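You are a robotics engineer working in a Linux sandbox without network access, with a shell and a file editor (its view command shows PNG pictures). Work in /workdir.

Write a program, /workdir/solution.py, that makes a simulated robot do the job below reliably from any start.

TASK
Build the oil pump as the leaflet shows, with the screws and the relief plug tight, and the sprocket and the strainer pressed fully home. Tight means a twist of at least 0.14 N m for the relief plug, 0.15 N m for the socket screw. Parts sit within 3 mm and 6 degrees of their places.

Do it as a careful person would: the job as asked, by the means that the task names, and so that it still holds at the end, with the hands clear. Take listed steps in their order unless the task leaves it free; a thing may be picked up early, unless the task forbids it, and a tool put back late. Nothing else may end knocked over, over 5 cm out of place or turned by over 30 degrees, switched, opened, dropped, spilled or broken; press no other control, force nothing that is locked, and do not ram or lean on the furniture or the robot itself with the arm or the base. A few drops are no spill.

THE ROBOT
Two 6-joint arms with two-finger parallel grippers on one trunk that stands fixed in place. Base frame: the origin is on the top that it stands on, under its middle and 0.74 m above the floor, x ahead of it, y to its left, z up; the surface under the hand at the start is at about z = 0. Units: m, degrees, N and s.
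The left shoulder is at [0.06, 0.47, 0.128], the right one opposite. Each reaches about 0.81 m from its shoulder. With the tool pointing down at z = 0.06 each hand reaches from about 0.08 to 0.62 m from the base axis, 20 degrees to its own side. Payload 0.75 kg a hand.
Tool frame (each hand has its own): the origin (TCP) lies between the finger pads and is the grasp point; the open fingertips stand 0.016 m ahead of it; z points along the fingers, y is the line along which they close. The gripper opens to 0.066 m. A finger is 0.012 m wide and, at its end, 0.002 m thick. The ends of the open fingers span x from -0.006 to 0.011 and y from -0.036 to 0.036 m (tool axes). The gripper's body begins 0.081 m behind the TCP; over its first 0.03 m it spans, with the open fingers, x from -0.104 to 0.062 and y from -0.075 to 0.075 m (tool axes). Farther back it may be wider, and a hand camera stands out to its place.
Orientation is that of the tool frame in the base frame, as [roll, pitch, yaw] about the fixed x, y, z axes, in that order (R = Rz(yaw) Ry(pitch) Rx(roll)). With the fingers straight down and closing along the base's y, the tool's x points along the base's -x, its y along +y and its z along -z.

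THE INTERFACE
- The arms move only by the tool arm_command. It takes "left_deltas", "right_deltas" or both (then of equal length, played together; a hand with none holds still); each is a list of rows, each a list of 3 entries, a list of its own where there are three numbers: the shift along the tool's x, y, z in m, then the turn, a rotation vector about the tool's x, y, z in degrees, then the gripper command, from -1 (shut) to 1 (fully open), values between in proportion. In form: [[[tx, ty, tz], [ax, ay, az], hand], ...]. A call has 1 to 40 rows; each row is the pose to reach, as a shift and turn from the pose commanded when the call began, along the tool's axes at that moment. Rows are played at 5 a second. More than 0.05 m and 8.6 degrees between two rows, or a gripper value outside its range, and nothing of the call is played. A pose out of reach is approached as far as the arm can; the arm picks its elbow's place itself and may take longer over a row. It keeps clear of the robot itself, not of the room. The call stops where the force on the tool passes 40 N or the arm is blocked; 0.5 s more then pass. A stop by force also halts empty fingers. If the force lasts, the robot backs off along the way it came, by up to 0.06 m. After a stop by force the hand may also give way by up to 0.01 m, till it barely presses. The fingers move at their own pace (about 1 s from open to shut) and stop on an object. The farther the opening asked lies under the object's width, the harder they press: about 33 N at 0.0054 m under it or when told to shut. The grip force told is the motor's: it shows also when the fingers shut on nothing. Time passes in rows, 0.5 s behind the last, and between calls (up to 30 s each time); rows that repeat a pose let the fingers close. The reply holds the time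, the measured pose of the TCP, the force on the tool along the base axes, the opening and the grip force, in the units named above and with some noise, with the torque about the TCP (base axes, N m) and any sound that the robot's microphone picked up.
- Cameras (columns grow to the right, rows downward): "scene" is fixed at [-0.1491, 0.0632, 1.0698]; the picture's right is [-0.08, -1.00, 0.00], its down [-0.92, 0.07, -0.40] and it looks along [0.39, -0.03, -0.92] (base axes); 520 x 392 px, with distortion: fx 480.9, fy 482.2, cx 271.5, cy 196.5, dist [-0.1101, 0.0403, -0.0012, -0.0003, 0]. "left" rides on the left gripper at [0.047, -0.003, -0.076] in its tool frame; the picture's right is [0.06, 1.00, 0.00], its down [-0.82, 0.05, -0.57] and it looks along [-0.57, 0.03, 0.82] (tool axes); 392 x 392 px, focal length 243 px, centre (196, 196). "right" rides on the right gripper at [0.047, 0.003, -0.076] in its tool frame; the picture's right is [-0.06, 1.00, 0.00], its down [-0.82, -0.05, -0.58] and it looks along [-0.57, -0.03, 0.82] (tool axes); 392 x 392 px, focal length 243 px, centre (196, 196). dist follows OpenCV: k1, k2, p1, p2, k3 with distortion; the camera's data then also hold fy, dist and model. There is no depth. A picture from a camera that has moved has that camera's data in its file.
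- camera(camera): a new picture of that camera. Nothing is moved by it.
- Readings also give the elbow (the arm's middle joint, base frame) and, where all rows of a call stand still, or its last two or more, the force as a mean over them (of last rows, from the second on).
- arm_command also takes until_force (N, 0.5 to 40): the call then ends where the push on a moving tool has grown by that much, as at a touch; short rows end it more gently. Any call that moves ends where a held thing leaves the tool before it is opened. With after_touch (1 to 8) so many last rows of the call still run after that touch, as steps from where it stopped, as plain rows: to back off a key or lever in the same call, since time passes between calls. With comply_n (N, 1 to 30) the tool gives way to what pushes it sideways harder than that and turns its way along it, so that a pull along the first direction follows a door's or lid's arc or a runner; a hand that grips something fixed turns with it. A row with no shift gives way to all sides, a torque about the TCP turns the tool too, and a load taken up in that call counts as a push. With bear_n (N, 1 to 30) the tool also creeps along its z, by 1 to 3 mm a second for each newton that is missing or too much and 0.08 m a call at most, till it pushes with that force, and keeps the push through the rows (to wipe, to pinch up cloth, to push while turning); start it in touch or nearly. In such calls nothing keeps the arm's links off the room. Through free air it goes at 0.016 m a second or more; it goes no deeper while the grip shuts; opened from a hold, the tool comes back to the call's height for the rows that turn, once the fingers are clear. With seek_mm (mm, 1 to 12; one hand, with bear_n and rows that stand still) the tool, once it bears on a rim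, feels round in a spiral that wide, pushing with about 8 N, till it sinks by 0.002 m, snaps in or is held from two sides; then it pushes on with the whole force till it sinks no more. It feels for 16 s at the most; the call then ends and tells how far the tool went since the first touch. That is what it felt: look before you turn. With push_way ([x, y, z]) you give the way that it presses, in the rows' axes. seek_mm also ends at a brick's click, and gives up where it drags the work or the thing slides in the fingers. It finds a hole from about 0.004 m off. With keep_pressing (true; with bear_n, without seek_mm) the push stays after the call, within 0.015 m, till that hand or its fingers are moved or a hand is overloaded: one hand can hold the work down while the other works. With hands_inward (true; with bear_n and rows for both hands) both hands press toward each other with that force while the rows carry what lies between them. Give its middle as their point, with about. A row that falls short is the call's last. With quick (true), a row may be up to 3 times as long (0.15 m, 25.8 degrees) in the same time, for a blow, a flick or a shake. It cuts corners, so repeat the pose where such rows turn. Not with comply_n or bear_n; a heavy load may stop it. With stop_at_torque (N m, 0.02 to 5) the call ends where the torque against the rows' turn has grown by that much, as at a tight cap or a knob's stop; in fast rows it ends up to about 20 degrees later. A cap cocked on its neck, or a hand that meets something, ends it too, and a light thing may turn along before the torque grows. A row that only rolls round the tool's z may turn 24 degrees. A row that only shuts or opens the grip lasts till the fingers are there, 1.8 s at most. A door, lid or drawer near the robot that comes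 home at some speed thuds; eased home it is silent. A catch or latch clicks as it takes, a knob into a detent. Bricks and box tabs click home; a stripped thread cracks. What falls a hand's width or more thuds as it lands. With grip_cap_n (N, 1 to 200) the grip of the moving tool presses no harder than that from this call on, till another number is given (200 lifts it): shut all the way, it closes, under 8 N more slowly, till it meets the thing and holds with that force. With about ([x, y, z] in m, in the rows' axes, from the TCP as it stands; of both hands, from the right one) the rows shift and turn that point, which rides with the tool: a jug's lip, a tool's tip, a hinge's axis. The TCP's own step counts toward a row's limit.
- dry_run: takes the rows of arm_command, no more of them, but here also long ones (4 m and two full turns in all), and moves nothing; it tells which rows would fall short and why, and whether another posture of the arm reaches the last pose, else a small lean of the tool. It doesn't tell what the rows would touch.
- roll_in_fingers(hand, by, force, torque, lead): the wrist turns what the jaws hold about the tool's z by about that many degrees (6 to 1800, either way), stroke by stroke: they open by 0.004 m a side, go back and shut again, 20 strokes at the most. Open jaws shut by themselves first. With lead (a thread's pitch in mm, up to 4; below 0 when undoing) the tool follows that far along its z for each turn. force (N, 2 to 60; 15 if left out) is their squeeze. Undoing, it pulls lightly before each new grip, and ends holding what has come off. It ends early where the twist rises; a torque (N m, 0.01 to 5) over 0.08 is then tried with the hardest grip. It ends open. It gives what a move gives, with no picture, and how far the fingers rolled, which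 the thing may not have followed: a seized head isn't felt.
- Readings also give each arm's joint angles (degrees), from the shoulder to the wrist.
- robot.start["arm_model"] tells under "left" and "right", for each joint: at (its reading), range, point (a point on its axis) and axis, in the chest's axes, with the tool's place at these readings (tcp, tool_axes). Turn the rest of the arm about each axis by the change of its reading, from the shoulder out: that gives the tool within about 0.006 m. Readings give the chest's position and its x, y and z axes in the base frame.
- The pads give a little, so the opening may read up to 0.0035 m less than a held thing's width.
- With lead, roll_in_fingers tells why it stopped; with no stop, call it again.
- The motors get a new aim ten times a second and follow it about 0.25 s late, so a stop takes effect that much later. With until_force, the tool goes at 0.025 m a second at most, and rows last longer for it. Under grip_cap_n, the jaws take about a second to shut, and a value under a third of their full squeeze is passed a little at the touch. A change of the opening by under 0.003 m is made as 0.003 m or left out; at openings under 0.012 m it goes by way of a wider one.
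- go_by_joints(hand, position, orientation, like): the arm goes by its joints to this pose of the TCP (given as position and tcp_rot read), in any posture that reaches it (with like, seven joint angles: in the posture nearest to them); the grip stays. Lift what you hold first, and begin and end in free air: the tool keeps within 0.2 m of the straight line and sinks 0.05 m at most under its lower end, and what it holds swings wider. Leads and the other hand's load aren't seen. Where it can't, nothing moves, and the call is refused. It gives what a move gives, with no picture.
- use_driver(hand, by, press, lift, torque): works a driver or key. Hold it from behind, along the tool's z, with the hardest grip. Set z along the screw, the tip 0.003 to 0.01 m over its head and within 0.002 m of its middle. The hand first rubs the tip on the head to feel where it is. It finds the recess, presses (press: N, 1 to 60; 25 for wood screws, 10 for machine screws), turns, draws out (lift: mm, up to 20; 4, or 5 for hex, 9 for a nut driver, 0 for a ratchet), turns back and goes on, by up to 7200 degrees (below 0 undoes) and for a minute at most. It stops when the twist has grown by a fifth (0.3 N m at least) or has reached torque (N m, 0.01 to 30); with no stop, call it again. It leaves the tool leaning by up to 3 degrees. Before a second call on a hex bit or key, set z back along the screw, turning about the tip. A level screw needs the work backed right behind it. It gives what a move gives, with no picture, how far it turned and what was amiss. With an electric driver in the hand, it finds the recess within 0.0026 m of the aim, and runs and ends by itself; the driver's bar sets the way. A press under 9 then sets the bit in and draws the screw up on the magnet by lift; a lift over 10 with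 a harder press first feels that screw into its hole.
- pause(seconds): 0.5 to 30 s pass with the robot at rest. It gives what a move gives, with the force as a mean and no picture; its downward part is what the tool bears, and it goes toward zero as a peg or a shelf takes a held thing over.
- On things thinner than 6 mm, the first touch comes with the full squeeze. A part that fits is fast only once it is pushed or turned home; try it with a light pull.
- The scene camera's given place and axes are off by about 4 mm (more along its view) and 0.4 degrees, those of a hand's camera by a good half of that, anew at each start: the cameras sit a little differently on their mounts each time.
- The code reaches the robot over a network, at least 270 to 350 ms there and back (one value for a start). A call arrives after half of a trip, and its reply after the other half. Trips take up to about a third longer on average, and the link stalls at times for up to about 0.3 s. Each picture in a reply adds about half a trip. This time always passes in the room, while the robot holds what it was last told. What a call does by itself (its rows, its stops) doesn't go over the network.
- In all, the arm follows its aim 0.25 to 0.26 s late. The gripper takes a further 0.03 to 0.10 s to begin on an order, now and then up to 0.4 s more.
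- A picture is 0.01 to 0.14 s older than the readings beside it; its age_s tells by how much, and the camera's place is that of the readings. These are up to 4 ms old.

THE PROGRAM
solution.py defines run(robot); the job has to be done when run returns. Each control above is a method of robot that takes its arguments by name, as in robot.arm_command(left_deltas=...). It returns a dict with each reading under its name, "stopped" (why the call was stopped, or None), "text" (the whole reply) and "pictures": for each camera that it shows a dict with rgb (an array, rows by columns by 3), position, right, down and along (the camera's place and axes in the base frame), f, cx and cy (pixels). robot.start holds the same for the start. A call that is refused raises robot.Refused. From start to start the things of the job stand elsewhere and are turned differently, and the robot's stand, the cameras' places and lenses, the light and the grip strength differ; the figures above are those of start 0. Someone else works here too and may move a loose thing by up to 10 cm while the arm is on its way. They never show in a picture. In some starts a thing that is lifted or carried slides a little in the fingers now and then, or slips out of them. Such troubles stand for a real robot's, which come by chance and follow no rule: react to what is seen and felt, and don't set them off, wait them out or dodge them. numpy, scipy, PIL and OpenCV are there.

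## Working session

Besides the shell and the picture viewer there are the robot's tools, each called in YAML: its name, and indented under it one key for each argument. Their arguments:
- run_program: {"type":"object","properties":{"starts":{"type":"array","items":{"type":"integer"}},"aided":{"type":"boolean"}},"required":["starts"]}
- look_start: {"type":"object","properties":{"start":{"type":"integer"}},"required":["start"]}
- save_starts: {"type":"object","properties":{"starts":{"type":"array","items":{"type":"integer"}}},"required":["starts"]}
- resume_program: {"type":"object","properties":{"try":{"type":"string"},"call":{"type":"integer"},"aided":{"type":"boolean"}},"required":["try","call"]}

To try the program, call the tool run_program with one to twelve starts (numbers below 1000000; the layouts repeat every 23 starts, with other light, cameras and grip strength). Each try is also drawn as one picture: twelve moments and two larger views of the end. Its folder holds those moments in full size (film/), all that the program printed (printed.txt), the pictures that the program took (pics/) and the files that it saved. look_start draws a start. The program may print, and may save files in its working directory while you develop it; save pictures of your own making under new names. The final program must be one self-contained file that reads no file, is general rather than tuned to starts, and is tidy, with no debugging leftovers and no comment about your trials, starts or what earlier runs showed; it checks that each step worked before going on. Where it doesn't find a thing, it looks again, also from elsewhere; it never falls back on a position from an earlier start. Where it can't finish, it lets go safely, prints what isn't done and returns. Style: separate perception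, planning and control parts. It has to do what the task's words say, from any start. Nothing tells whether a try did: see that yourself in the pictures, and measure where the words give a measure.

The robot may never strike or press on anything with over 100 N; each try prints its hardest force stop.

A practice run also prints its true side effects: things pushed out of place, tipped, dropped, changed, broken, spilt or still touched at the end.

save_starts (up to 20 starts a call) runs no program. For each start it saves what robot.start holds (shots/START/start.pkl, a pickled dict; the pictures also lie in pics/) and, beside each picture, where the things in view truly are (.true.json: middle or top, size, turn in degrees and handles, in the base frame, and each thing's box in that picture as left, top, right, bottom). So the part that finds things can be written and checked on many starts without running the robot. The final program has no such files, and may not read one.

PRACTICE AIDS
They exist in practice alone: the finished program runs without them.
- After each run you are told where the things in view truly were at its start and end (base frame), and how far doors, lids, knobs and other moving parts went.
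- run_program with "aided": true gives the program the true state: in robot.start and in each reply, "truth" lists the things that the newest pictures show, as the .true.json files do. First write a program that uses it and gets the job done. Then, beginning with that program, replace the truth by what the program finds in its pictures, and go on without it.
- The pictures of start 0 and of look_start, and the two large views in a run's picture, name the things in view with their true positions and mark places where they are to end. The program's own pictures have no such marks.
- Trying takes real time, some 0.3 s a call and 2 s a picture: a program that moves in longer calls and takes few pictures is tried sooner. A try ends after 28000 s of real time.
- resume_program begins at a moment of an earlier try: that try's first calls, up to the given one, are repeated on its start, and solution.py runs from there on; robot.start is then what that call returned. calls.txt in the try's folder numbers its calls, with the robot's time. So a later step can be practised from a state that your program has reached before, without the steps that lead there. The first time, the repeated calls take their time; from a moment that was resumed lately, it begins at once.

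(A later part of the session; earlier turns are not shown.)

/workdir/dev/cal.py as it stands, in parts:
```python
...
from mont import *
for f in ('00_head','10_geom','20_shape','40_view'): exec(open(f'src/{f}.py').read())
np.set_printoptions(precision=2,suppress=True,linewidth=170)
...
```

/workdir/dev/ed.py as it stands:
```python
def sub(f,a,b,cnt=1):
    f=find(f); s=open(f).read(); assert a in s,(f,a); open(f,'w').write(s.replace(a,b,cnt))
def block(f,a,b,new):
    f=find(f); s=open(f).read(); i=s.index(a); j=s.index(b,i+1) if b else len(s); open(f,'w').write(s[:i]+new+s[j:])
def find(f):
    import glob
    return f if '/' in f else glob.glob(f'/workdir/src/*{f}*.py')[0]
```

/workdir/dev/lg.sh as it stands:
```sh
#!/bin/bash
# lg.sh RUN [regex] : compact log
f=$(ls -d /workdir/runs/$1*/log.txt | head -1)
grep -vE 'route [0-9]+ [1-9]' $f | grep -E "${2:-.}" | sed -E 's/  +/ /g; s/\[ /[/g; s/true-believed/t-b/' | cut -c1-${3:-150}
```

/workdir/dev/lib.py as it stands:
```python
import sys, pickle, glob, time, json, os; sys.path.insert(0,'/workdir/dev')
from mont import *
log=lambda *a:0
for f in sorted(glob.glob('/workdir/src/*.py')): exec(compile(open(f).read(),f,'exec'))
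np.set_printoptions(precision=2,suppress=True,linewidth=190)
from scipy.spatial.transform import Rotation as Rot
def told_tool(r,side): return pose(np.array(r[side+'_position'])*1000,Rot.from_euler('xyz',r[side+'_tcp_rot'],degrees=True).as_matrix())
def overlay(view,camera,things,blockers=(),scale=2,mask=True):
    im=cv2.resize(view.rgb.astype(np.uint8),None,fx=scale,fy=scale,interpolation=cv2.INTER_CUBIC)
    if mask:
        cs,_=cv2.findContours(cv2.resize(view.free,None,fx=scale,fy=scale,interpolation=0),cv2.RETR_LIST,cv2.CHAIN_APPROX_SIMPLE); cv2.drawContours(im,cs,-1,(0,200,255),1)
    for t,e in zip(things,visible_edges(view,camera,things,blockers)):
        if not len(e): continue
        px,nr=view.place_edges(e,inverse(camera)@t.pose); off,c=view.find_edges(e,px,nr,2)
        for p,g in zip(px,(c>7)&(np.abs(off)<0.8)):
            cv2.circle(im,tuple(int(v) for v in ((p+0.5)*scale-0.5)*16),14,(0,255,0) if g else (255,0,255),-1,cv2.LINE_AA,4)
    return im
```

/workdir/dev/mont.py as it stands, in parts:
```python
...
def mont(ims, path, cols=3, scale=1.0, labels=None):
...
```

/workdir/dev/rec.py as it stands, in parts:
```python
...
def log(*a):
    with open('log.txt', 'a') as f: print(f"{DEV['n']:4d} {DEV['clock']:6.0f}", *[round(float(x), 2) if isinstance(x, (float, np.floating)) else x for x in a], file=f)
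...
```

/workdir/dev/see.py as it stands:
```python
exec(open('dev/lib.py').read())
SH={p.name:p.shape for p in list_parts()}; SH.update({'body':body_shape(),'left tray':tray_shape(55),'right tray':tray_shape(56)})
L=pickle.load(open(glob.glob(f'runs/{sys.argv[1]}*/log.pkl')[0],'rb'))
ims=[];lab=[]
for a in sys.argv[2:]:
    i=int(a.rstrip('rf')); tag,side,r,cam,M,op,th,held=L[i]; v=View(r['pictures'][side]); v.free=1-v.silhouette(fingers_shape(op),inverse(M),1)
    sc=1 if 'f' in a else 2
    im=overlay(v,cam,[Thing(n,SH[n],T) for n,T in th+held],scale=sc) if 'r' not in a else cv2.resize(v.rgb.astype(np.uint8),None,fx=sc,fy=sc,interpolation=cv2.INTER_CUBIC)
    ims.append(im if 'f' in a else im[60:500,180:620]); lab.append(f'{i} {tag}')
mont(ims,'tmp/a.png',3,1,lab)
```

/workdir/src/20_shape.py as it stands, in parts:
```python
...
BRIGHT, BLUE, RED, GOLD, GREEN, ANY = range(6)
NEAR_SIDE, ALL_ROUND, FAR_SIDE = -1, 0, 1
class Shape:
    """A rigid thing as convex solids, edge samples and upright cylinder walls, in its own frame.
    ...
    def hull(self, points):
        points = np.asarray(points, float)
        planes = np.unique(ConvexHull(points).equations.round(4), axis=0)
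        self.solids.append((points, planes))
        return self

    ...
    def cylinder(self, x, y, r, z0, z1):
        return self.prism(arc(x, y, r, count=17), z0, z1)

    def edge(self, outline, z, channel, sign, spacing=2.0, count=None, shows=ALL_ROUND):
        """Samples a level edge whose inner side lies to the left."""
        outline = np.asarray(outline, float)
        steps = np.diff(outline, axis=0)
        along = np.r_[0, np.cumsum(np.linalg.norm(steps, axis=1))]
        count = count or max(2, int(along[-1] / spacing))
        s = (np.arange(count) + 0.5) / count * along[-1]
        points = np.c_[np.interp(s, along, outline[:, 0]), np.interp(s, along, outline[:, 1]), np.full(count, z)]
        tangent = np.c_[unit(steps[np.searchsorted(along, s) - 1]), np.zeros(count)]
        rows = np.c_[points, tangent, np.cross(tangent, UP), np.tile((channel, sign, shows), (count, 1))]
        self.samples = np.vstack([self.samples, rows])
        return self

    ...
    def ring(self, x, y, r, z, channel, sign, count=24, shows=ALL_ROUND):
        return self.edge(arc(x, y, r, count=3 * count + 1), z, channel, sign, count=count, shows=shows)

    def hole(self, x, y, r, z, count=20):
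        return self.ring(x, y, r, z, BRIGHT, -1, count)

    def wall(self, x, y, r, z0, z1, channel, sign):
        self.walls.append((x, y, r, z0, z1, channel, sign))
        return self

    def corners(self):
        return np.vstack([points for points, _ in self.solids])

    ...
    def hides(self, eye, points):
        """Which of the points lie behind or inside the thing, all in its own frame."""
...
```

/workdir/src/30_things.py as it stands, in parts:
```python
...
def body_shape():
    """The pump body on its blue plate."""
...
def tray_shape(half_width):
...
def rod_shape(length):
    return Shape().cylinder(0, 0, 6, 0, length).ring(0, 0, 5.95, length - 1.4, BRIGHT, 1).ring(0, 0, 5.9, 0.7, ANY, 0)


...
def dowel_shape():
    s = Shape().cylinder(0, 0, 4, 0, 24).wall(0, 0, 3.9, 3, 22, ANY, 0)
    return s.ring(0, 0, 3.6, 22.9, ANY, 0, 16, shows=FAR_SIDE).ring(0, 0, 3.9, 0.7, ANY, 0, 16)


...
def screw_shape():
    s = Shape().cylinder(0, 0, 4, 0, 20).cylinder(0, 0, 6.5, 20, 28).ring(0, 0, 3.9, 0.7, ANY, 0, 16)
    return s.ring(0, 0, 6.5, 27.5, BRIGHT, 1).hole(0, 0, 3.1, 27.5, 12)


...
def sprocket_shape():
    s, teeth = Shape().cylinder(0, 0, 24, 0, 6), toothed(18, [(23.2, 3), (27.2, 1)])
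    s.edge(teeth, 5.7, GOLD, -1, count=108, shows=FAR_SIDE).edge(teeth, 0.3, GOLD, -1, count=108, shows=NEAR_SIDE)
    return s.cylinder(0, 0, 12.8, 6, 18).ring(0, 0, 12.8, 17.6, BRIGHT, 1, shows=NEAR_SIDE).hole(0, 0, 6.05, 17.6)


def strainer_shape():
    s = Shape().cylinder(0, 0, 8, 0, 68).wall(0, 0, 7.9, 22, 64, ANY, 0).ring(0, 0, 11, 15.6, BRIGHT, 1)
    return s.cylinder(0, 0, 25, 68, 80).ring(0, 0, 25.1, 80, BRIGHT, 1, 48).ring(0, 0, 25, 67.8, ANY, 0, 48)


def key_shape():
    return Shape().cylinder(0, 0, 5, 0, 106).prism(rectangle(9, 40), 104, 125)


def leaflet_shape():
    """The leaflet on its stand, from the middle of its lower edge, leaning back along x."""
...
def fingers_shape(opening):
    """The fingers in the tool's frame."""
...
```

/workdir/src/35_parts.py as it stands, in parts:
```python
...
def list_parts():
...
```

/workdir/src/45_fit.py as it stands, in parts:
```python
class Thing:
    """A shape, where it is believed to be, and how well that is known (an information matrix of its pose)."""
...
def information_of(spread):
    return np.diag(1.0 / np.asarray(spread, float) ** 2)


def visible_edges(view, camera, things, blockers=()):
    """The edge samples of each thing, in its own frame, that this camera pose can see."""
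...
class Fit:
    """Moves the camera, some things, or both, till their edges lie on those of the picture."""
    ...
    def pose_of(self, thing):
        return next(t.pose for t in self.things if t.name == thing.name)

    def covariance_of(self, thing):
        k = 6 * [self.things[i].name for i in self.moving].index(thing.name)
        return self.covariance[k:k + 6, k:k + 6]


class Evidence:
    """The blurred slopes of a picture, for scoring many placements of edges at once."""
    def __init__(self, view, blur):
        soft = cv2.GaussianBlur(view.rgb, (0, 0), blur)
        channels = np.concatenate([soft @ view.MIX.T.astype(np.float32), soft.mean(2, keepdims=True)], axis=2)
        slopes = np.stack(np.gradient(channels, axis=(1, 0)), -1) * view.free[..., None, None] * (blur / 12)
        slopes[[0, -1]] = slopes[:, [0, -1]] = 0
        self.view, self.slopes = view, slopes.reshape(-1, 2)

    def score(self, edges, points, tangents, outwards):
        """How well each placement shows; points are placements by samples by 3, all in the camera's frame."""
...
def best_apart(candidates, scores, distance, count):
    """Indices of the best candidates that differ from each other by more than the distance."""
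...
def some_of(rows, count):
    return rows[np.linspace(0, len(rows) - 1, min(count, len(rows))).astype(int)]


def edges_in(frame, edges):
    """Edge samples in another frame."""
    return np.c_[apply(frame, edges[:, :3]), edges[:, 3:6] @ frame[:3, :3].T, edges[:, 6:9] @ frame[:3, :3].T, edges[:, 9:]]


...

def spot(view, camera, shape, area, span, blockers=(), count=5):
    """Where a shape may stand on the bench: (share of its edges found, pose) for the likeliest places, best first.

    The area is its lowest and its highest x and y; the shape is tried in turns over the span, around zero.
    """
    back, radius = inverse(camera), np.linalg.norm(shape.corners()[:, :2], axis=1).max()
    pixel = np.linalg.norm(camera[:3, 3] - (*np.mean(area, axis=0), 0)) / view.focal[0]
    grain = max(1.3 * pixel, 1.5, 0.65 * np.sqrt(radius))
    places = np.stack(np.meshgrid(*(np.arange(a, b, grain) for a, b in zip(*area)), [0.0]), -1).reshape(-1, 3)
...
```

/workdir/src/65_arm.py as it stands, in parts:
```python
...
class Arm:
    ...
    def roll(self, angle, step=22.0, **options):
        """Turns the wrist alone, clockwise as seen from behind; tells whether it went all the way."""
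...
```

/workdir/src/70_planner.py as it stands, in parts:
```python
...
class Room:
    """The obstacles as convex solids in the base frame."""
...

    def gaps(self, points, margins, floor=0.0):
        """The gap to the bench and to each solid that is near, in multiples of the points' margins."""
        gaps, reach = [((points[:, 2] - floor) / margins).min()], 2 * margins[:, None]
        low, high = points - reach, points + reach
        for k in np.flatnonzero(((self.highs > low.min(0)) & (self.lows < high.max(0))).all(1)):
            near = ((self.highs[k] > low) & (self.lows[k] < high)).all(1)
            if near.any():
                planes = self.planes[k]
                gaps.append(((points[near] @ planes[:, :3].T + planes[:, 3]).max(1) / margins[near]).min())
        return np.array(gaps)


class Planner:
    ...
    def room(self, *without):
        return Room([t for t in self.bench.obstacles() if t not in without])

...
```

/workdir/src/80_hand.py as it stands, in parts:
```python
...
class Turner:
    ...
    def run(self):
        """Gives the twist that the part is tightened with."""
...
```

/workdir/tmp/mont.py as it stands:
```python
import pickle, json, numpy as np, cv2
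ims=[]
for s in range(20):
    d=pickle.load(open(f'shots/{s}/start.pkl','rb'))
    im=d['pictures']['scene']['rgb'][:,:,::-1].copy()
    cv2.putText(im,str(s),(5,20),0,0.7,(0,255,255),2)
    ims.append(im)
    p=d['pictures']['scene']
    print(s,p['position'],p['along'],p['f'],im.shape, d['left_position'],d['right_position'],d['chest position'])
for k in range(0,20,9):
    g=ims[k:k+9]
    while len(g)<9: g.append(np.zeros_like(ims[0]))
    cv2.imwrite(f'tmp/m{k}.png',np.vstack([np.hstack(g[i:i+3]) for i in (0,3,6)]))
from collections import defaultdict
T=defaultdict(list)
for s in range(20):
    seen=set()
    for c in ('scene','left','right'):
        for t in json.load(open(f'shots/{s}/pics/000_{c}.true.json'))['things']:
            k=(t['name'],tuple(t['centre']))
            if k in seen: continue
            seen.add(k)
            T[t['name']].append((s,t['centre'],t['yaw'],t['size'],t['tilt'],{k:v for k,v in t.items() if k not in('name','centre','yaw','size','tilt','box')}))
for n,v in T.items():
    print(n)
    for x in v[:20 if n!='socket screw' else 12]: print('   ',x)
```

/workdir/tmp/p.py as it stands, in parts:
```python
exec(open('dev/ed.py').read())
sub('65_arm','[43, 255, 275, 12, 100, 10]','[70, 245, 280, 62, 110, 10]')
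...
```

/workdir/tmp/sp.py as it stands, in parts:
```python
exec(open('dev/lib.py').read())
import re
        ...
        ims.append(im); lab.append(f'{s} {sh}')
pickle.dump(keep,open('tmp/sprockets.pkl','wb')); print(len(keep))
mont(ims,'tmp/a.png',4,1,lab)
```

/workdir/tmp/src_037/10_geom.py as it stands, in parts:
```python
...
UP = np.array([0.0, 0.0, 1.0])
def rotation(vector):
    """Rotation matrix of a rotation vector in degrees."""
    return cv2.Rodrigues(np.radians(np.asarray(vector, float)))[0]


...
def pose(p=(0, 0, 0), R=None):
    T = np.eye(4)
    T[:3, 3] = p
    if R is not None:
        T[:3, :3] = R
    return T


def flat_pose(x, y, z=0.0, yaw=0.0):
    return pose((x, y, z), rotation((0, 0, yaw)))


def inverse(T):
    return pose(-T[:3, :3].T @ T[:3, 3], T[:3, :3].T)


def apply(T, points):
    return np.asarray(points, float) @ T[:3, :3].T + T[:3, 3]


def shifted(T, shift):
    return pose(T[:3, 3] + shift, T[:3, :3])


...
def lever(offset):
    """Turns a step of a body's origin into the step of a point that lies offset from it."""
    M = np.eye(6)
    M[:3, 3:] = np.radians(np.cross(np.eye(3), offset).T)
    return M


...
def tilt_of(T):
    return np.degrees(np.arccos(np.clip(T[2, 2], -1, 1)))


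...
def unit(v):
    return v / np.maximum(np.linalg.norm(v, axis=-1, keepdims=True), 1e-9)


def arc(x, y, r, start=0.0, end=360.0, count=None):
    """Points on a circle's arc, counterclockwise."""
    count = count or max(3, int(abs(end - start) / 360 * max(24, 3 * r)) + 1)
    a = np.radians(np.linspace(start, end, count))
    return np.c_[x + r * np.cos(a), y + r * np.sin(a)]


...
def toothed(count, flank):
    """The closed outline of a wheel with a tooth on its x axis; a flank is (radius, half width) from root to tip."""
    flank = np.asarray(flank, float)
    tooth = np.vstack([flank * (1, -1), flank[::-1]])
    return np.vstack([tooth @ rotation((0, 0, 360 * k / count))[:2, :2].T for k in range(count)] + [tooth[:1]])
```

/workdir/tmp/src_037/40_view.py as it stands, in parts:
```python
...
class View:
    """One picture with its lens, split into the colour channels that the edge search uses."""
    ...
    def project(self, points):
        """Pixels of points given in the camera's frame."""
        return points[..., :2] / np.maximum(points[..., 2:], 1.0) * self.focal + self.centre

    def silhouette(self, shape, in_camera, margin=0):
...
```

View /workdir/tmp/a.png

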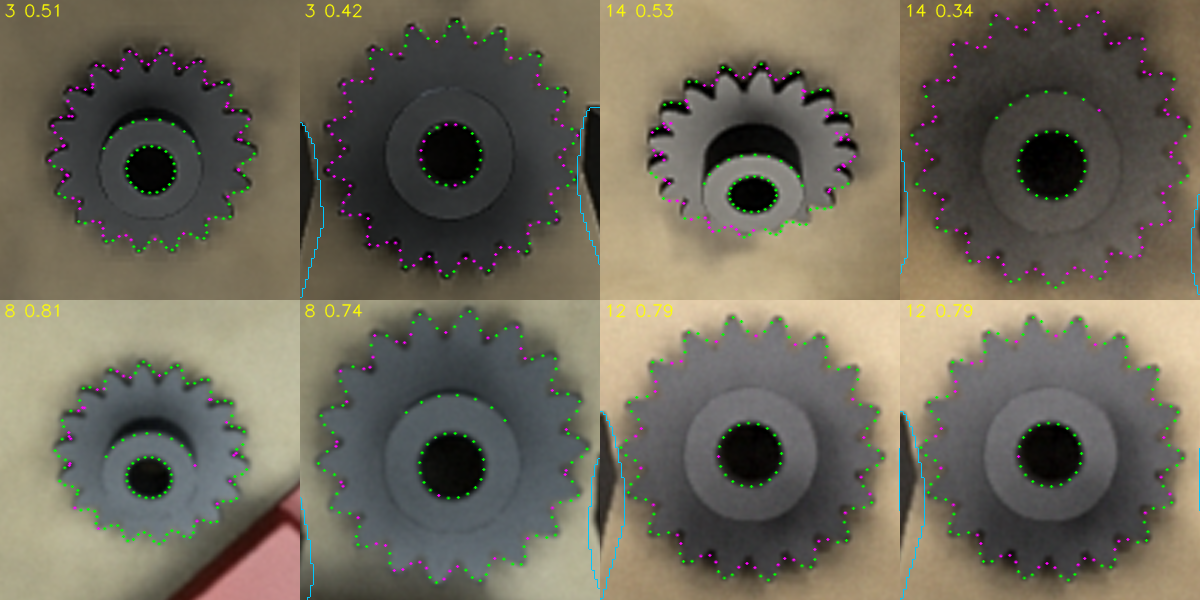

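```bash
cd /workdir && cat > tmp/sp2.py <<'E'
exec(open('dev/lib.py').read())
keep=pickle.load(open('tmp/sprockets.pkl','rb'))
def shape(far,near,fl=[(23.2, 3), (27.2, 1)],hub=None):
    s, teeth = Shape().cylinder(0, 0, 24, 0, 6), toothed(18, fl)
    s.edge(teeth, 5.7, *far, count=108, shows=FAR_SIDE).edge(teeth, 0.3, *near, count=108, shows=NEAR_SIDE)
    return s.cylinder(0, 0, 12.8, 6, 18).ring(0, 0, 12.8, 17.6, BRIGHT, 1, shows=NEAR_SIDE).hole(0, 0, 6.05, 17.6)
F2=[(23.3,3.1),(25.6,2.1),(27.4,0.9)]
for name,sh in (('gold',shape((GOLD,-1),(GOLD,-1))),('any',shape((ANY,0),(ANY,0))),('dark',shape((BRIGHT,-1),(BRIGHT,-1))),('any2',shape((ANY,0),(ANY,0),F2)),('dark2',shape((BRIGHT,-1),(BRIGHT,-1),F2))):
    a=[];b=[]
    for s,pic,cam,M,op,T,_ in keep:
        v=View(pic); v.free=1-v.silhouette(fingers_shape(op),inverse(M),3)
        f=spot(v,cam,sh,T[:2,3]+np.outer((-1,1),(70,70)),20,(),3); ok=np.linalg.norm(f[0][1][:2,3]-T[:2,3])<2
        a.append(f[0][0]*(1 if ok else -1)); b.append(max([x for x,P in f if np.linalg.norm(P[:2,3]-T[:2,3])>4]+[0]))
    print(name,np.int32(np.array(a)*100),'false',round(max(b),2))
print([int(np.median(k[1]['rgb'])) for k in keep])
E
python tmp/sp2.py
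```

```text
gold [38 55 41 37 50 42 50 59 37 33 53 34 78 68 80 68 80 74 78 78] false 0.1
any [59 66 64 56 69 58 72 63 52 54 80 51 79 80 75 80 75 63 73 73] false 0.21
dark [54 71 53 50 62 50 59 58 41 40 63 44 73 69 61 69 61 43 65 65] false 0.17
any2 [64 68 67 59 65 60 65 72 51 56 79 60 83 82 81 82 81 57 80 80] false 0.22
dark2 [59 77 61 53 66 50 57 64 48 54 64 51 76 74 64 74 64 52 70 70] false 0.17
[78, 95, 79, 83, 89, 81, 99, 92, 76, 76, 118, 76, 169, 91, 132, 91, 132, 132, 133, 133]
```

```bash
cd /workdir && python - <<'E'
exec(open('dev/ed.py').read())
sub('30_things','''toothed(18, [(23.2, 3), (27.2, 1)])
    s.edge(teeth, 5.7, GOLD, -1, count=108, shows=FAR_SIDE).edge(teeth, 0.3, GOLD, -1, count=108, shows=NEAR_SIDE)''','''toothed(18, [(23.3, 3.1), (25.6, 2.1), (27.4, 0.9)])
    s.edge(teeth, 5.7, ANY, 0, count=108, shows=FAR_SIDE).edge(teeth, 0.3, ANY, 0, count=108, shows=NEAR_SIDE)''')
sub('40_view','''np.float32)
        self.focal''','''np.float32)
        self.rgb = self.rgb * np.clip(120 / (np.median(self.rgb) + 1), 1.0, 1.6)
        self.focal''')
E
sed -i 's/v.rgb.astype(np.uint8)/v.rgb.clip(0,255).astype(np.uint8)/; s/view.rgb.astype(np.uint8)/view.rgb.clip(0,255).astype(np.uint8)/' dev/lib.py dev/see.py
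sed -i "s/^for name,sh in .*/for name,sh in (('now',sprocket_shape()),):/" tmp/sp2.py; python tmp/sp2.py; cat tmp/s.py; ls runs | grep 041
```

```text
now [71 77 78 70 65 68 65 77 58 64 80 67 83 83 81 83 81 57 80 80] false 0.24
[78, 95, 79, 83, 89, 81, 99, 92, 76, 76, 118, 76, 169, 91, 132, 91, 132, 132, 133, 133]
exec(open('/workdir/dev/lib.py').read())
class R:
    def __init__(s,st,pics): s.start=st; s.p=list(pics)
    def camera(s,camera): return s.p.pop(0)
for run in sys.argv[1:]:
    st,L=pickle.load(open(glob.glob(f'/workdir/runs/{run}/rec.pkl')[0],'rb'))
    r=R(st,[r for n,k,r in L if k.get('camera')=='scene'])
    job=Job(r); ov=job.overview; ov.shoot(); sh=ov.find_fixtures()
    tr={t['name']:np.array(t['centre'])*1000 for x in [st]+[r for n,k,r in L if isinstance(r,dict)] for t in x.get('truth',[])[::-1]} if 0 else {}
    for x in [st]+[r for n,k,r in L[:120] if isinstance(r,dict)]:
        for t in x.get('truth',[]): tr.setdefault(t['name'],np.array(t['centre'])*1000)
    print(run,round(sh,2),View(ov.picture).told_pose[:3,3])
    for p in job.bench.loose():
        t=tr.get({'cover':'pump cover','sprocket':'chain sprocket'}.get(p.name,p.name),np.zeros(3))
        print('  ',p.name,t[:2],[(round(s,2),int(np.linalg.norm(T[:2,3]-t[:2]))) for s,T in ov.places_of(p)[:4]])
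041_start12
041_start13
041_start14
041_start15
041_start2
041_start3
041_start4
041_start6
041_start8
041_start9
```

```bash
cd /workdir && python tmp/s.py 041_start{2,3,4,6,8,9,12,13,14,15} | sed -E 's/  +/ /g' | awk '/^041/{printf "\n%s %s",$1,$2;next}{sub(/\[[^]]*\] \[/,"[");printf " |%s",substr($0,1,48)}' | cut -c1-230; echo; dev/lg.sh 041_start15 'scan idler|idler gear [0-9l]|TROUBLE' 130 | awk '$1<200' | awk '{print}' | cut -c1-120 | sed -n '1,4p;$p'
```

```text
041_start2 0.66 | idler gear [(0.86, 6), (0.53, 11), (0.33, 290), | cover [(0.92, 5), (0.8, 6), (0.44, 23), (0.27,  | shaft seal [(1.0, 8), (0.46, 309), (0.46, 309), | sprocket [(0.53, 612), (0.38, 770), (0.38, 780)
041_start3 0.77 | idler gear [(0.9, 3), (0.35, 444), (0.34, 85),  | cover [(0.97, 2), (0.77, 2), (0.41, 15), (0.39, | shaft seal [(1.0, 8), (0.67, 232), (0.67, 246), | sprocket [(0.9, 7), (0.44, 791), (0.44, 802), (
041_start4 0.8 | idler gear [(0.92, 11), (0.34, 92), (0.34, 160) | cover [(0.93, 12), (0.75, 12), (0.42, 36), (0.3 | shaft seal [(1.0, 11), (0.67, 289), (0.67, 272) | sprocket [(0.88, 12), (0.46, 755), (0.4, 688), 
041_start6 0.53 | idler gear [(0.98, 11), (0.38, 335), (0.3, 518) | cover [(0.99, 12), (0.75, 12), (0.46, 11), (0.4 | shaft seal [(0.95, 16), (0.74, 288), (0.68, 281 | sprocket [(0.67, 18), (0.64, 17), (0.6, 14), (0
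041_start8 0.64 | idler gear [(0.89, 8), (0.36, 545), (0.34, 536) | cover [(0.74, 9), (0.63, 9), (0.43, 30), (0.42, | shaft seal [(0.95, 9), (0.8, 343), (0.7, 332),  | sprocket [(0.62, 9), (0.47, 799), (0.46, 633), 
041_start9 0.8 | idler gear [(0.9, 10), (0.36, 199), (0.35, 143) | cover [(0.64, 11), (0.64, 11), (0.34, 40), (0.3 | shaft seal [(1.0, 9), (0.67, 144), (0.63, 126), | sprocket [(0.9, 9), (0.46, 836), (0.41, 835), (
041_start12 0.63 | idler gear [(0.69, 15), (0.39, 104), (0.39, 128 | cover [(0.9, 15), (0.75, 15), (0.45, 33), (0.42 | shaft seal [(1.0, 6), (0.57, 302), (0.54, 282), | sprocket [(0.88, 7), (0.53, 776), (0.48, 765), 
041_start13 0.7 | idler gear [(0.85, 2), (0.35, 251), (0.34, 266) | cover [(0.87, 2), (0.77, 2), (0.77, 2), (0.38,  | shaft seal [(1.0, 5), (0.67, 218), (0.67, 218), | sprocket [(0.86, 5), (0.39, 713), (0.38, 804), 
041_start14 0.8 | idler gear [(0.97, 15), (0.32, 132), (0.31, 148 | cover [(0.8, 14), (0.66, 14), (0.66, 14), (0.45 | shaft seal [(1.0, 13), (0.67, 128), (0.67, 163) | sprocket [(0.9, 15), (0.48, 745), (0.39, 766), 
041_start15 0.75 | idler gear [(0.52, 261), (0.5, 290), (0.41, 274 | cover [(0.86, 8), (0.74, 8), (0.73, 8), (0.42,  | shaft seal [(0.81, 5), (0.77, 263), (0.73, 264) | sprocket [(0.5, 735), (0.49, 752), (0.48, 726),

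 99 185 idler gear left cost 0.0 hold [180. -0. 150.] turn 299.83
 101 190 scan idler gear [0.14, 0.12, 0.08] [285.19 398.37] t-b [-228.94 -91.92 -0.22] yaw -69.0 (2.6) tilt 0 z [0.0, 0.
 103 194 scan idler gear [0.19, 0.15, 0.08] [465.12 257.67] t-b [-409.4 48.1 -0.05] yaw -69.0 (10.2) tilt 0 z [0.0, 0.02
 107 202 scan idler gear [0.2, 0.15, 0.1] [287.05 431.74] t-b [-230.67 -125.3 -0.25] yaw -69.0 (-12.1) tilt 0 z [0.0, 0.
 185 400 gripped idler gear 37.0 moved [-0.35 -0.06 0.12 0.01 -0.04 -0. ]
```

```bash
cd /workdir && cat > dev/sl.py <<'E'
import re,sys,glob,numpy as np
for f in sorted(glob.glob(f'/workdir/runs/{sys.argv[1]}*/log.txt')):
    s=f.split('start')[1].split('/')[0]; part=None; out=[]; n=0; cur=None
    for l in open(f):
        m=re.search(r'gripped (.+?) [\d.]+ moved',l)
        if m: part=m.group(1); cur=[part,[],0]; out.append(cur)
        m=re.search(r'look#.*true-believed \[(.*?)\] yaw \S+ \S+ tilt (\d+)',l)
        if m and cur: cur[1].append([float(x) for x in m.group(1).split()]+[int(m.group(2))])
    for p,v,_ in out:
        v=np.array(v)
        if len(v) and (np.abs(v[:,:3]).max()>1.9 or v[:,3].max()>3): print(s,p,v[:4].round(1).tolist())
E
python dev/sl.py 041; python dev/sl.py 039; python dev/sl.py 037
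```

```text
12 sprocket [[0.2, 0.1, -5.4, 0.0], [-0.4, -0.8, -6.0, 0.0]]
2 screw 3 [[0.2, 0.6, 0.5, 1.0], [-0.1, 0.6, 0.7, 1.0], [-0.6, -0.6, 3.1, 2.0]]
3 cover [[-0.4, -1.3, -0.8, 1.0], [-0.4, -0.7, 0.1, 1.0], [-1.2, 0.1, 2.2, 2.0]]
3 screw 1 [[-0.7, 0.5, 0.6, 4.0], [-0.0, 1.2, 0.4, 3.0]]
3 shaft seal [[-0.8, -2.4, 0.4, 1.0], [-0.9, -1.5, 0.4, 0.0]]
6 drive gear [[-0.8, -0.6, -3.5, 0.0], [0.6, -0.9, -3.4, 1.0], [0.0, -0.7, -2.6, 1.0]]
8 shaft seal [[-0.3, -0.0, -2.5, 1.0], [-0.5, 0.2, -2.3, 0.0]]
9 drive gear [[-0.1, -0.0, -5.4, 0.0], [0.2, -1.3, -5.4, 1.0], [0.6, -1.6, -4.9, 1.0]]
```

```bash
cd /workdir
cat > tmp/g0.py <<'E'
exec(open('dev/lib.py').read())
import re
G=[]
for s in (2,3,4,6,8,9,12,14,15):
    L=pickle.load(open(f'runs/041_start{s}/log.pkl','rb')); lines=open(f'runs/041_start{s}/log.txt').read().split('\n'); first=False
    for l in lines:
        if 'gripped' in l: first=True
        m=re.search(r'look#(\d+).*true-believed \[(.*?)\]',l)
        if m and L[int(m.group(1))+1][0]=='grasp':
            tag,side,r,cam,M,op,th,held=L[int(m.group(1))]; tool=cam@inverse(M)
            G.append(dict(s=s,name=held[0][0],pic=r['pictures'][side],M=M,op=op,tool=tool,grasp=inverse(tool)@held[0][1],tb=np.array([float(x) for x in m.group(2).split()]),first=first,post=L[int(m.group(1))+1][7][0][1])); first=False
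pickle.dump(G,open('tmp/grasps.pkl','wb')); print(len(G))
SH={p.name:p.shape for p in list_parts()}; ims=[];lab=[]
for name in ('screw 1','dowel 1','idler pin','relief piston','relief spring'):
  for s in (3,12):
    g=[g for g in G if g['name']==name and g['s']==s][0]
    v=View(g['pic']); v.free=1-v.silhouette(fingers_shape(g['op']),inverse(g['M']),3)
    im=overlay(v,g['M'],[Thing(name,SH[name],g['post'])],scale=3); c=np.int32(v.project(apply(inverse(g['M']),(0,0,16)))*3)
    ims.append(im[c[1]-150:c[1]+150,c[0]-120:c[0]+120]); lab.append(f'{s} {name}')
mont(ims,'tmp/a.png',5,1,lab)
E
python tmp/g0.py
```

```text
Traceback (most recent call last):
  File "/workdir/tmp/g0.py", line 9, in <module>
    if m and L[int(m.group(1))+1][0]=='grasp':
             ~^^^^^^^^^^^^^^^^^^^
IndexError: list index out of range
```

View /workdir/tmp/a.png

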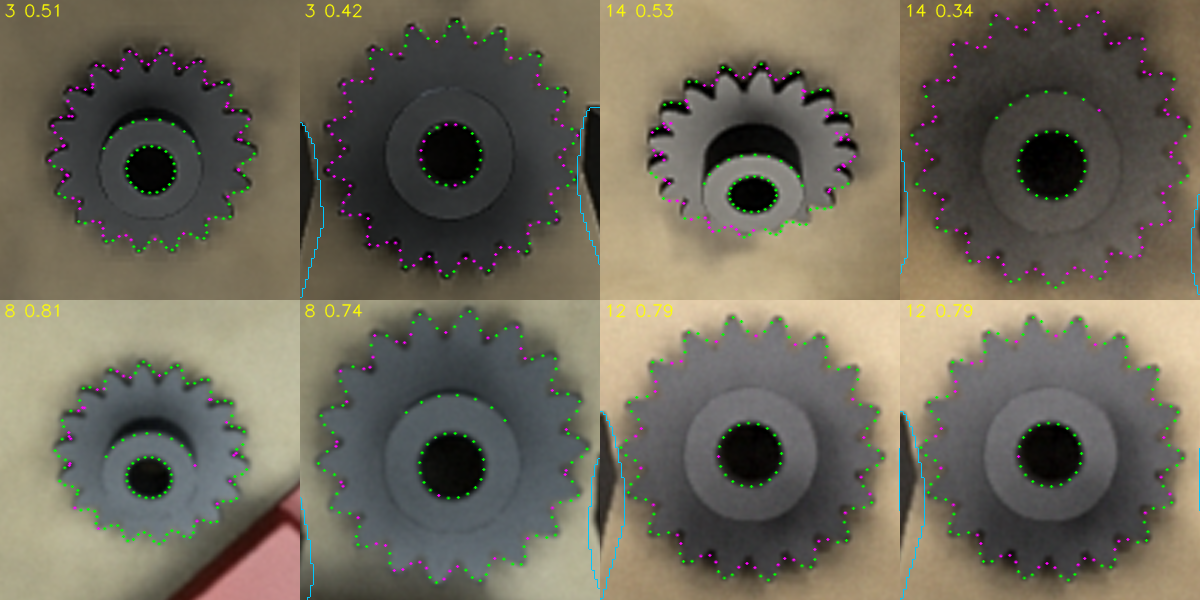

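```bash
cd /workdir && sed -i "s/if m and L\[int/if m and int(m.group(1))+1<len(L) and L[int/" tmp/g0.py && python tmp/g0.py
```

```text
221
```

View /workdir/tmp/a.png

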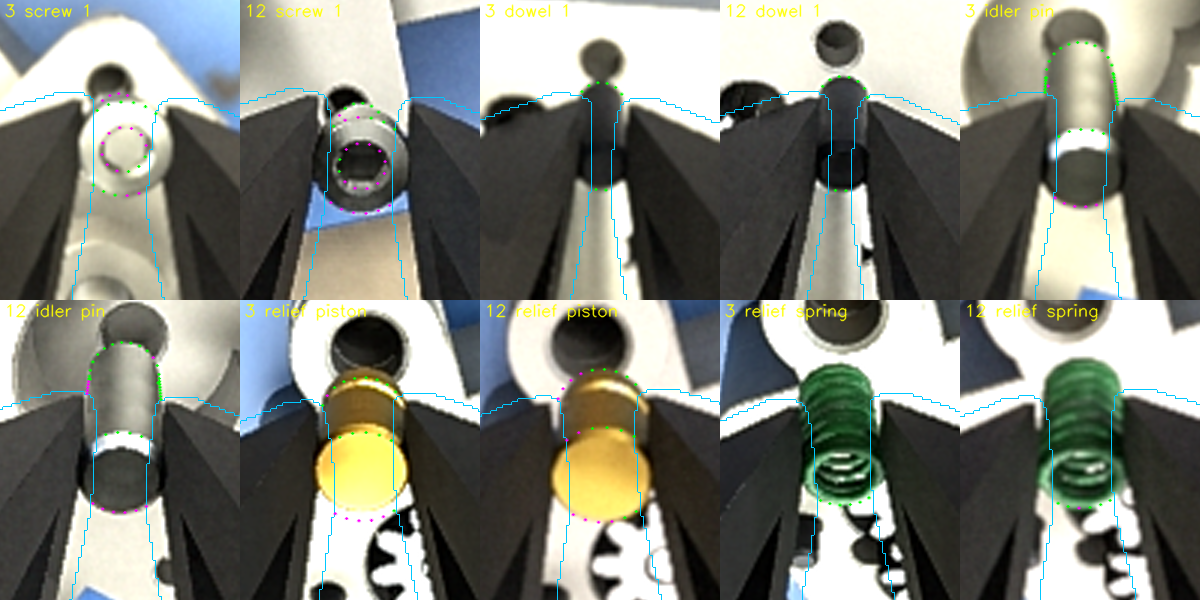

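```bash
cd /workdir && cp -r src tmp/src_041 && python - <<'E'
exec(open('dev/ed.py').read())
sub('20_shape','''    def edge(self, outline, z,''','''    def turned(self, *profile):
        """A round solid about the z axis, from radii and heights."""
        count = 17 if max(profile)[0] < 10 else 33
        return self.hull([(x, y, z) for r, z in profile for x, y in arc(0, 0, r, count=count)])

    def edge(self, outline, z,''')
open('src/20_shape.py','a').write('''class Outline(Shape):
    """A shape as it shows in any position and light: its outline and its marks, as edges of any colour."""

    SPACING = 1.6

    def __init__(self, shape):
        super().__init__()
        self.solids, self.samples = shape.solids, shape.samples.copy()
        self.samples[:, 9:11] = ANY, 0

    def rim(self, points, eye):
        """Edge samples round one convex solid."""
        rays, middle = points - eye, points.mean(0)
        ahead, *across = np.linalg.svd([middle - eye])[2]
        ring = points[cv2.convexHull(np.float32(rays @ np.transpose(across) / (rays @ ahead)[:, None]), returnPoints=False).ravel()]
        steps = np.roll(ring, -1, axis=0) - ring
        outward = np.cross(steps, unit(ring - eye))
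        outward *= np.sign((outward * (ring - middle)).sum(1))[:, None]
        along = np.r_[0, np.cumsum(np.linalg.norm(outward, axis=1))]
        index, fraction = np.divmod(np.interp(np.arange(0.5, along[-1], self.SPACING), along, np.arange(len(along))), 1)
        k = index.astype(int)
        return np.c_[ring[k] + steps[k] * fraction[:, None], unit(steps[k]), unit(outward[k]), np.tile((ANY, 0, 0), (len(k), 1))]

    def edges_from(self, eye):
        rims = np.vstack([self.rim(points, eye) for points, _ in self.solids])
        beyond = eye + 3 * (rims[:, :3] + 0.8 * rims[:, 6:9] - eye)
        return np.vstack([self.samples, rims[~self.hides(eye, beyond)]])


''')
sub('30_things','''    return Shape().cylinder(0, 0, 6, 0, length).ring(0, 0, 5.95, length - 1.4, BRIGHT, 1).ring(0, 0, 5.9, 0.7, ANY, 0)''','''    s = Shape().turned((5, 0), (6, 1), (6, length - 1.2), (4.8, length))
    return s.ring(0, 0, 5.95, length - 1.4, BRIGHT, 1).ring(0, 0, 5.9, 0.7, ANY, 0)''')
sub('30_things','Shape().cylinder(0, 0, 4, 0, 24).wall','Shape().turned((3, 0), (4, 1.1), (4, 22.9), (3, 24)).wall')
sub('30_things','''Shape().cylinder(0, 0, 4, 0, 20).cylinder(0, 0, 6.5, 20, 28).ring(0, 0, 3.9, 0.7, ANY, 0, 16)
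    return s.ring''','''Shape().turned((3.2, 0), (3.9, 0.8), (3.9, 20)).turned((6.5, 20), (6.5, 27.4), (5.9, 28))
    return s.ring(0, 0, 3.9, 0.7, ANY, 0, 16).ring''')
sub('30_things','''Shape().cylinder(0, 0, 8, 0, 68).wall(0, 0, 7.9, 22, 64, ANY, 0).ring(0, 0, 11, 15.6, BRIGHT, 1)
    return s.cylinder(0, 0, 25, 68, 80).ring''','''Shape().turned((7, 0), (8, 1), (8, 58)).turned((11, 14), (11, 16)).turned((8, 56), (25, 68), (25, 80))
    s.wall(0, 0, 7.9, 22, 54, ANY, 0).ring(0, 0, 11, 15.6, BRIGHT, 1)
    return s.ring''')
block('45_fit','def spot(view',None,'''def resting(shape, tilt, turn):
    """The pose of a shape that rests on a level place at the origin, leaning by tilt toward the heading of turn."""
    R = rotation((0, 0, turn)) @ rotation((0, tilt, 0))
    middle = R[:, 2] * shape.corners()[:, 2].max() / 2
    return pose((-middle[0], -middle[1], -(shape.corners() @ R[2]).min()), R)


def grid_over(area, grain):
    """Points of the bench, from the lowest x and y of an area to its highest."""
    return np.stack(np.meshgrid(*(np.arange(a, b, grain) for a, b in zip(*area)), [0.0]), -1).reshape(-1, 3)


def in_sight(view, camera, places, blockers):
    near_free = cv2.dilate(view.free, np.ones((41, 41)))
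    pixels = view.project(apply(inverse(camera), places)).clip(0, (view.width - 1, view.height - 1))
    seen = near_free[tuple(np.int32(pixels).T[::-1])] > 0
    for thing in blockers:
        back = inverse(thing.pose)
        seen[seen] = ~thing.shape.hides(apply(back, camera[:3, 3]), apply(back, places[seen] + UP))
    return seen


def likely_poses(shots, shape, places, rests, grain, count):
    """Of all the rests at all the places, the poses in which the shape's edges show best in the views together."""
    scores = np.zeros((len(rests), len(places)))
    for view, camera in shots:
        back, distance = inverse(camera), np.linalg.norm(camera[:3, 3] - places.mean(0))
        evidence = Evidence(view, max(0.8, 0.55 * grain * view.focal[0] / distance))
        tiles = np.unique((places - places.min(0)) // (0.5 * min(distance, 600)), axis=0, return_inverse=True)[1].ravel()
        for tile, (k, rest) in itertools.product(range(tiles.max() + 1), enumerate(rests)):
            eye = apply(inverse(shifted(rest, places[tiles == tile].mean(0))), camera[:3, 3])
            edges = shape.edges_from(eye)
            edges = edges[((eye - edges[:, :3]) * edges[:, 6:9]).sum(1) * edges[:, 11] <= 0]
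            edges = some_of(edges[~shape.hides(eye, edges[:, :3] + 0.7 * edges[:, 6:9] + 0.5 * UP)], 56)
            edges = edges_in(pose(R=back[:3, :3]) @ rest, edges)
            points = apply(back, places[tiles == tile])[:, None] + edges[:, :3]
            scores[k, tiles == tile] += evidence.score(edges, points, edges[:, 3:6], edges[:, 6:9])
    best = np.argsort(-scores.ravel())[:5000]
    rest, place = np.divmod(best, len(places))
    chosen = best_apart(np.c_[places[place, :2] / grain, rest], scores.ravel()[best], 2.5, count)
    return [shifted(rests[rest[i]], places[place[i]]) for i in chosen]


def spot(view, camera, shape, area, span, blockers=(), count=5):
    """Where a shape may stand on the bench: (share of its edges found, pose) for the likeliest places, best first.

    The area is its lowest and its highest x and y; the shape is tried in turns over the span, around zero.
    """
    radius = np.linalg.norm(shape.corners()[:, :2], axis=1).max()
    pixel = np.linalg.norm(camera[:3, 3] - (*np.mean(area, axis=0), 0)) / view.focal[0]
    grain = max(1.3 * pixel, 1.5, 0.65 * np.sqrt(radius))
    places, step = grid_over(area, grain), np.degrees(1.8 * grain / radius)
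    places = places[in_sight(view, camera, places, blockers)]
    turns = (np.arange(int(span / step) + 1) + 0.5) * span / (int(span / step) + 1) - span / 2
    rests, found = [flat_pose(0, 0, 0, turn) for turn in turns], []
    for start in likely_poses([(view, camera)], shape, places, rests, grain, count) if len(places) else []:
        thing = Thing("sought", shape, start, (grain, grain, 0.2, 0.1, 0.1, step))
        fit = Fit(view, camera, [thing], None, [thing], blockers).run((max(3, 1.5 * grain / pixel), 3, 2, 2))
        found.append((fit.count() / max(fit.expected["sought"], 0.35 * len(shape.samples)), fit.pose_of(thing)))
    return sorted(found, key=lambda item: -item[0])


def fit_in_views(shots, shape, start, blockers, leeway=1.0):
    """Fits a shape to several views at once, free to move any way: (share of its edges found, pose)."""
    to_middle = lever(start[:3, 2] * shape.corners()[:, 2].max() / 2)
    thing, fits = Thing("sought", shape, start), []
    for reach in (6, 4, 3, 2, 2):
        thing.information, fits = to_middle.T @ information_of(np.array([3, 3, 2, 5, 5, 5]) * leeway) @ to_middle, []
        for view, camera in shots:
            fits.append(Fit(view, camera, [thing], None, [thing], blockers).run((reach,)))
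            thing.pose, thing.information = fits[-1].pose_of(thing), np.linalg.inv(fits[-1].covariance_of(thing))
    least = 0.5 * len(visible_edges(*shots[0], [thing])[0]) + 15
    return sum(f.count() for f in fits) / sum(max(f.expected["sought"], least) for f in fits), thing.pose


''')
sub('70_planner','''    def gaps(self, points, margins''','''    def onto_tops(self, places):
        """Points of the bench, raised onto what stands there."""
        places = places.copy()
        for planes in self.planes:
            tops = planes[planes[:, 2] > 0.1]
            raised = np.c_[places[:, :2], (-(places[:, :2] @ tops[:, :2].T + tops[:, 3]) / tops[:, 2]).min(1)]
            over = ((raised @ planes[:, :3].T + planes[:, 3]).max(1) < 0.01) & (raised[:, 2] > places[:, 2])
            places[over] = raised[over]
        return places

    def gaps(self, points, margins''')
E
cat > tmp/f1.py <<'E'
exec(open('dev/lib.py').read())
RESTS={'idler pin':(0,90),'drive gear':(0,90),'idler gear':(0,90),'dowel':(0,90),'relief piston':(0,90,180),'relief spring':(0,90),'relief plug':(0,47,90,180),'cover':(0,180),'screw':(0,81,180),'shaft seal':(0,90),'sprocket':(0,180),'strainer':(0,76,180)}
P={p.name:p for p in list_parts()}; SH={n:p.shape for n,p in P.items()}; SH.update({'body':body_shape(),'left tray':tray_shape(55),'right tray':tray_shape(56),'hex key':key_shape(),'leaflet':leaflet_shape()})
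def rests_of(part,grain):
    key=part.name.rstrip(' 1234'); c=part.shape.corners(); out=[]
    for tilt in RESTS[key]:
        span=part.symmetry if tilt%180==0 else 360; rad=np.linalg.norm(apply(resting(part.shape,tilt,0),c)[:,:2],axis=1).max()
        out+=[resting(part.shape,tilt,t) for t in np.linspace(0,span,int(span*np.radians(rad)/(2*grain))+1,endpoint=False)]
    return out
def load():
    for s in (7,11):
        D=pickle.load(open(f'runs/040_start{s}/drops.pkl','rb'))
        for a,b in zip(D[::2],D[1::2]):
            shots=[]
            for d in (a,b):
                v=View(d['pic']); v.free=1-v.silhouette(fingers_shape(d['opening']),inverse(d['mount']),3); shots.append((v,d['cam']))
            yield s,P[a['name']],shots,a,[Thing(n,SH[n],T) for n,T in a['things'] if n in SH]
if __name__=='__main__':
  ims=[];lab=[]
  for s,part,shots,d,things in load():
    t0=time.time(); c=d['centre']; o=Outline(part.shape); room=Room(things[:3]); grain=2.2
    pl=room.onto_tops(grid_over(c[:2]+(23,-31)+np.outer((-1,1),(130,130)),grain)); pl=pl[in_sight(*shots[0],pl,things[3:5])]
    rs=rests_of(part,grain); res=[fit_in_views(shots[:1],o,T,things,0.5) for T in likely_poses(shots[:1],o,pl,rs,grain,8)]; res.sort(key=lambda r:-r[0]); t1=time.time()
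    mid=lambda T:apply(T,(0,0,part.height/2)); good=[r for r in res if np.linalg.norm(mid(r[1])-c)<12]
    pl=room.onto_tops(grid_over(c[:2]+(3,-4)+np.outer((-1,1),(20,20)),1.5)); r2=[fit_in_views(shots,o,T,things) for T in likely_poses(shots,o,pl,rests_of(part,1.5),1.5,8)]; r2.sort(key=lambda r:-r[0]); T=r2[0][1]
    print(s,part.name[-9:],f"{t1-t0:.0f}s {time.time()-t1:.0f}s wide {good[0][0] if good else 0:.2f} false {max([r[0] for r in res if np.linalg.norm(mid(r[1])-c)>=12]+[0]):.2f} | {r2[0][0]:.2f}",(mid(T)-c).round(1),f"tilt {tilt_of(T):.0f}/{d['truth']['tilt']} next {max([r[0] for r in r2 if r[1][:3,2]@T[:3,2]<0.9]+[0]):.2f}",flush=True)
    v,cam=shots[1]; im=overlay(v,cam,[Thing('x',o,T)],things,scale=2,mask=False); x,y=np.int32(v.project(apply(inverse(cam),mid(T)))*2); ims.append(np.pad(im,((110,110),(110,110),(0,0)))[y:y+220,x:x+220]); lab.append(part.name)
  mont(ims,'tmp/a.png',6,1,lab)
E
python tmp/f1.py
```

```text
7 idler pin 1s 0s wide 0.48 false 0.50 | 0.53 [ 0.4 -1.9  1.9] tilt 90/90 next 0.47
7 rive gear 4s 1s wide 0.66 false 0.43 | 0.73 [-0.4  0.8  0.1] tilt 1/0 next 0.41
7 dowel 1 1s 0s wide 0.00 false 0.56 | 0.96 [-0.4  0.7  0.9] tilt 78/90 next 0.89
7 strainer 4s 1s wide 0.67 false 0.41 | 0.50 [ 2.9  0.  -7. ] tilt 75/75 next 0.37
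7 cover 9s 3s wide 0.73 false 0.62 | 0.86 [ -2.3  -1.2 -17.5] tilt 170/10 next 0.00
7 ef piston 1s 0s wide 0.37 false 0.94 | 0.69 [ 0.7 -1.1 -2. ] tilt 93/90 next 0.47
7 ef spring 1s 0s wide 0.00 false 0.60 | 0.70 [3.8 5.  2.7] tilt 66/89 next 0.68
7 lief plug 3s 1s wide 0.90 false 0.50 | 0.87 [ 0.5  0.  -2.2] tilt 46/47 next 0.51
7 screw 1 1s 0s wide 0.00 false 0.91 | 0.70 [ 0.2  1.7 -6.1] tilt 88/81 next 0.55
7 screw 2 1s 0s wide 0.00 false 0.52 | 0.52 [-2.3 -0.6  2.2] tilt 66/81 next 0.47
11 idler pin 1s 0s wide 0.00 false 0.65 | 0.51 [ 0.5  3.7 -0.7] tilt 99/90 next 0.46
11 rive gear 4s 1s wide 0.47 false 0.49 | 0.49 [ 2.3 -3.1 -5.7] tilt 89/90 next 0.34
11 dowel 1 1s 0s wide 0.00 false 0.81 | 0.90 [-0.1 -0.7  2.1] tilt 68/90 next 0.64
11 strainer 5s 1s wide 0.56 false 0.58 | 0.71 [-0.5 -0.1 -0. ] tilt 77/76 next 0.00
11 dler gear 2s 1s wide 0.95 false 0.77 | 0.89 [-1.9 -2.2 -2. ] tilt 90/90 next 0.73
11 cover 13s 4s wide 0.97 false 0.49 | 0.93 [0.1 0.8 0. ] tilt 7/7 next 0.54
11 ef piston 1s 0s wide 0.35 false 1.00 | 0.58 [ 1.4 -1.1 -4.2] tilt 81/90 next 0.56
11 ef spring 1s 0s wide 0.00 false 0.95 | 0.58 [ 2.7  0.2 -5. ] tilt 15/0 next 0.33
11 lief plug 3s 1s wide 0.99 false 0.18 | 0.97 [ 0.6  0.6 -7. ] tilt 12/180 next 0.89
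11 screw 1 1s 0s wide 0.59 false 0.59 | 0.61 [  8.1   8.1 -21.5] tilt 97/0 next 0.61
11 screw 2 1s 0s wide 0.90 false 0.65 | 0.74 [-0.5 -0.9  1.3] tilt 1/0 next 0.49
11 haft seal 1s 0s wide 0.54 false 0.45 | 0.56 [ -1.5   6.4 -12.7] tilt 20/0 next 0.46
11 sprocket 0s 0s wide 0.00 false 0.29 | 0.38 [0.5 1.3 0.6] tilt 14/180 next 0.36
```

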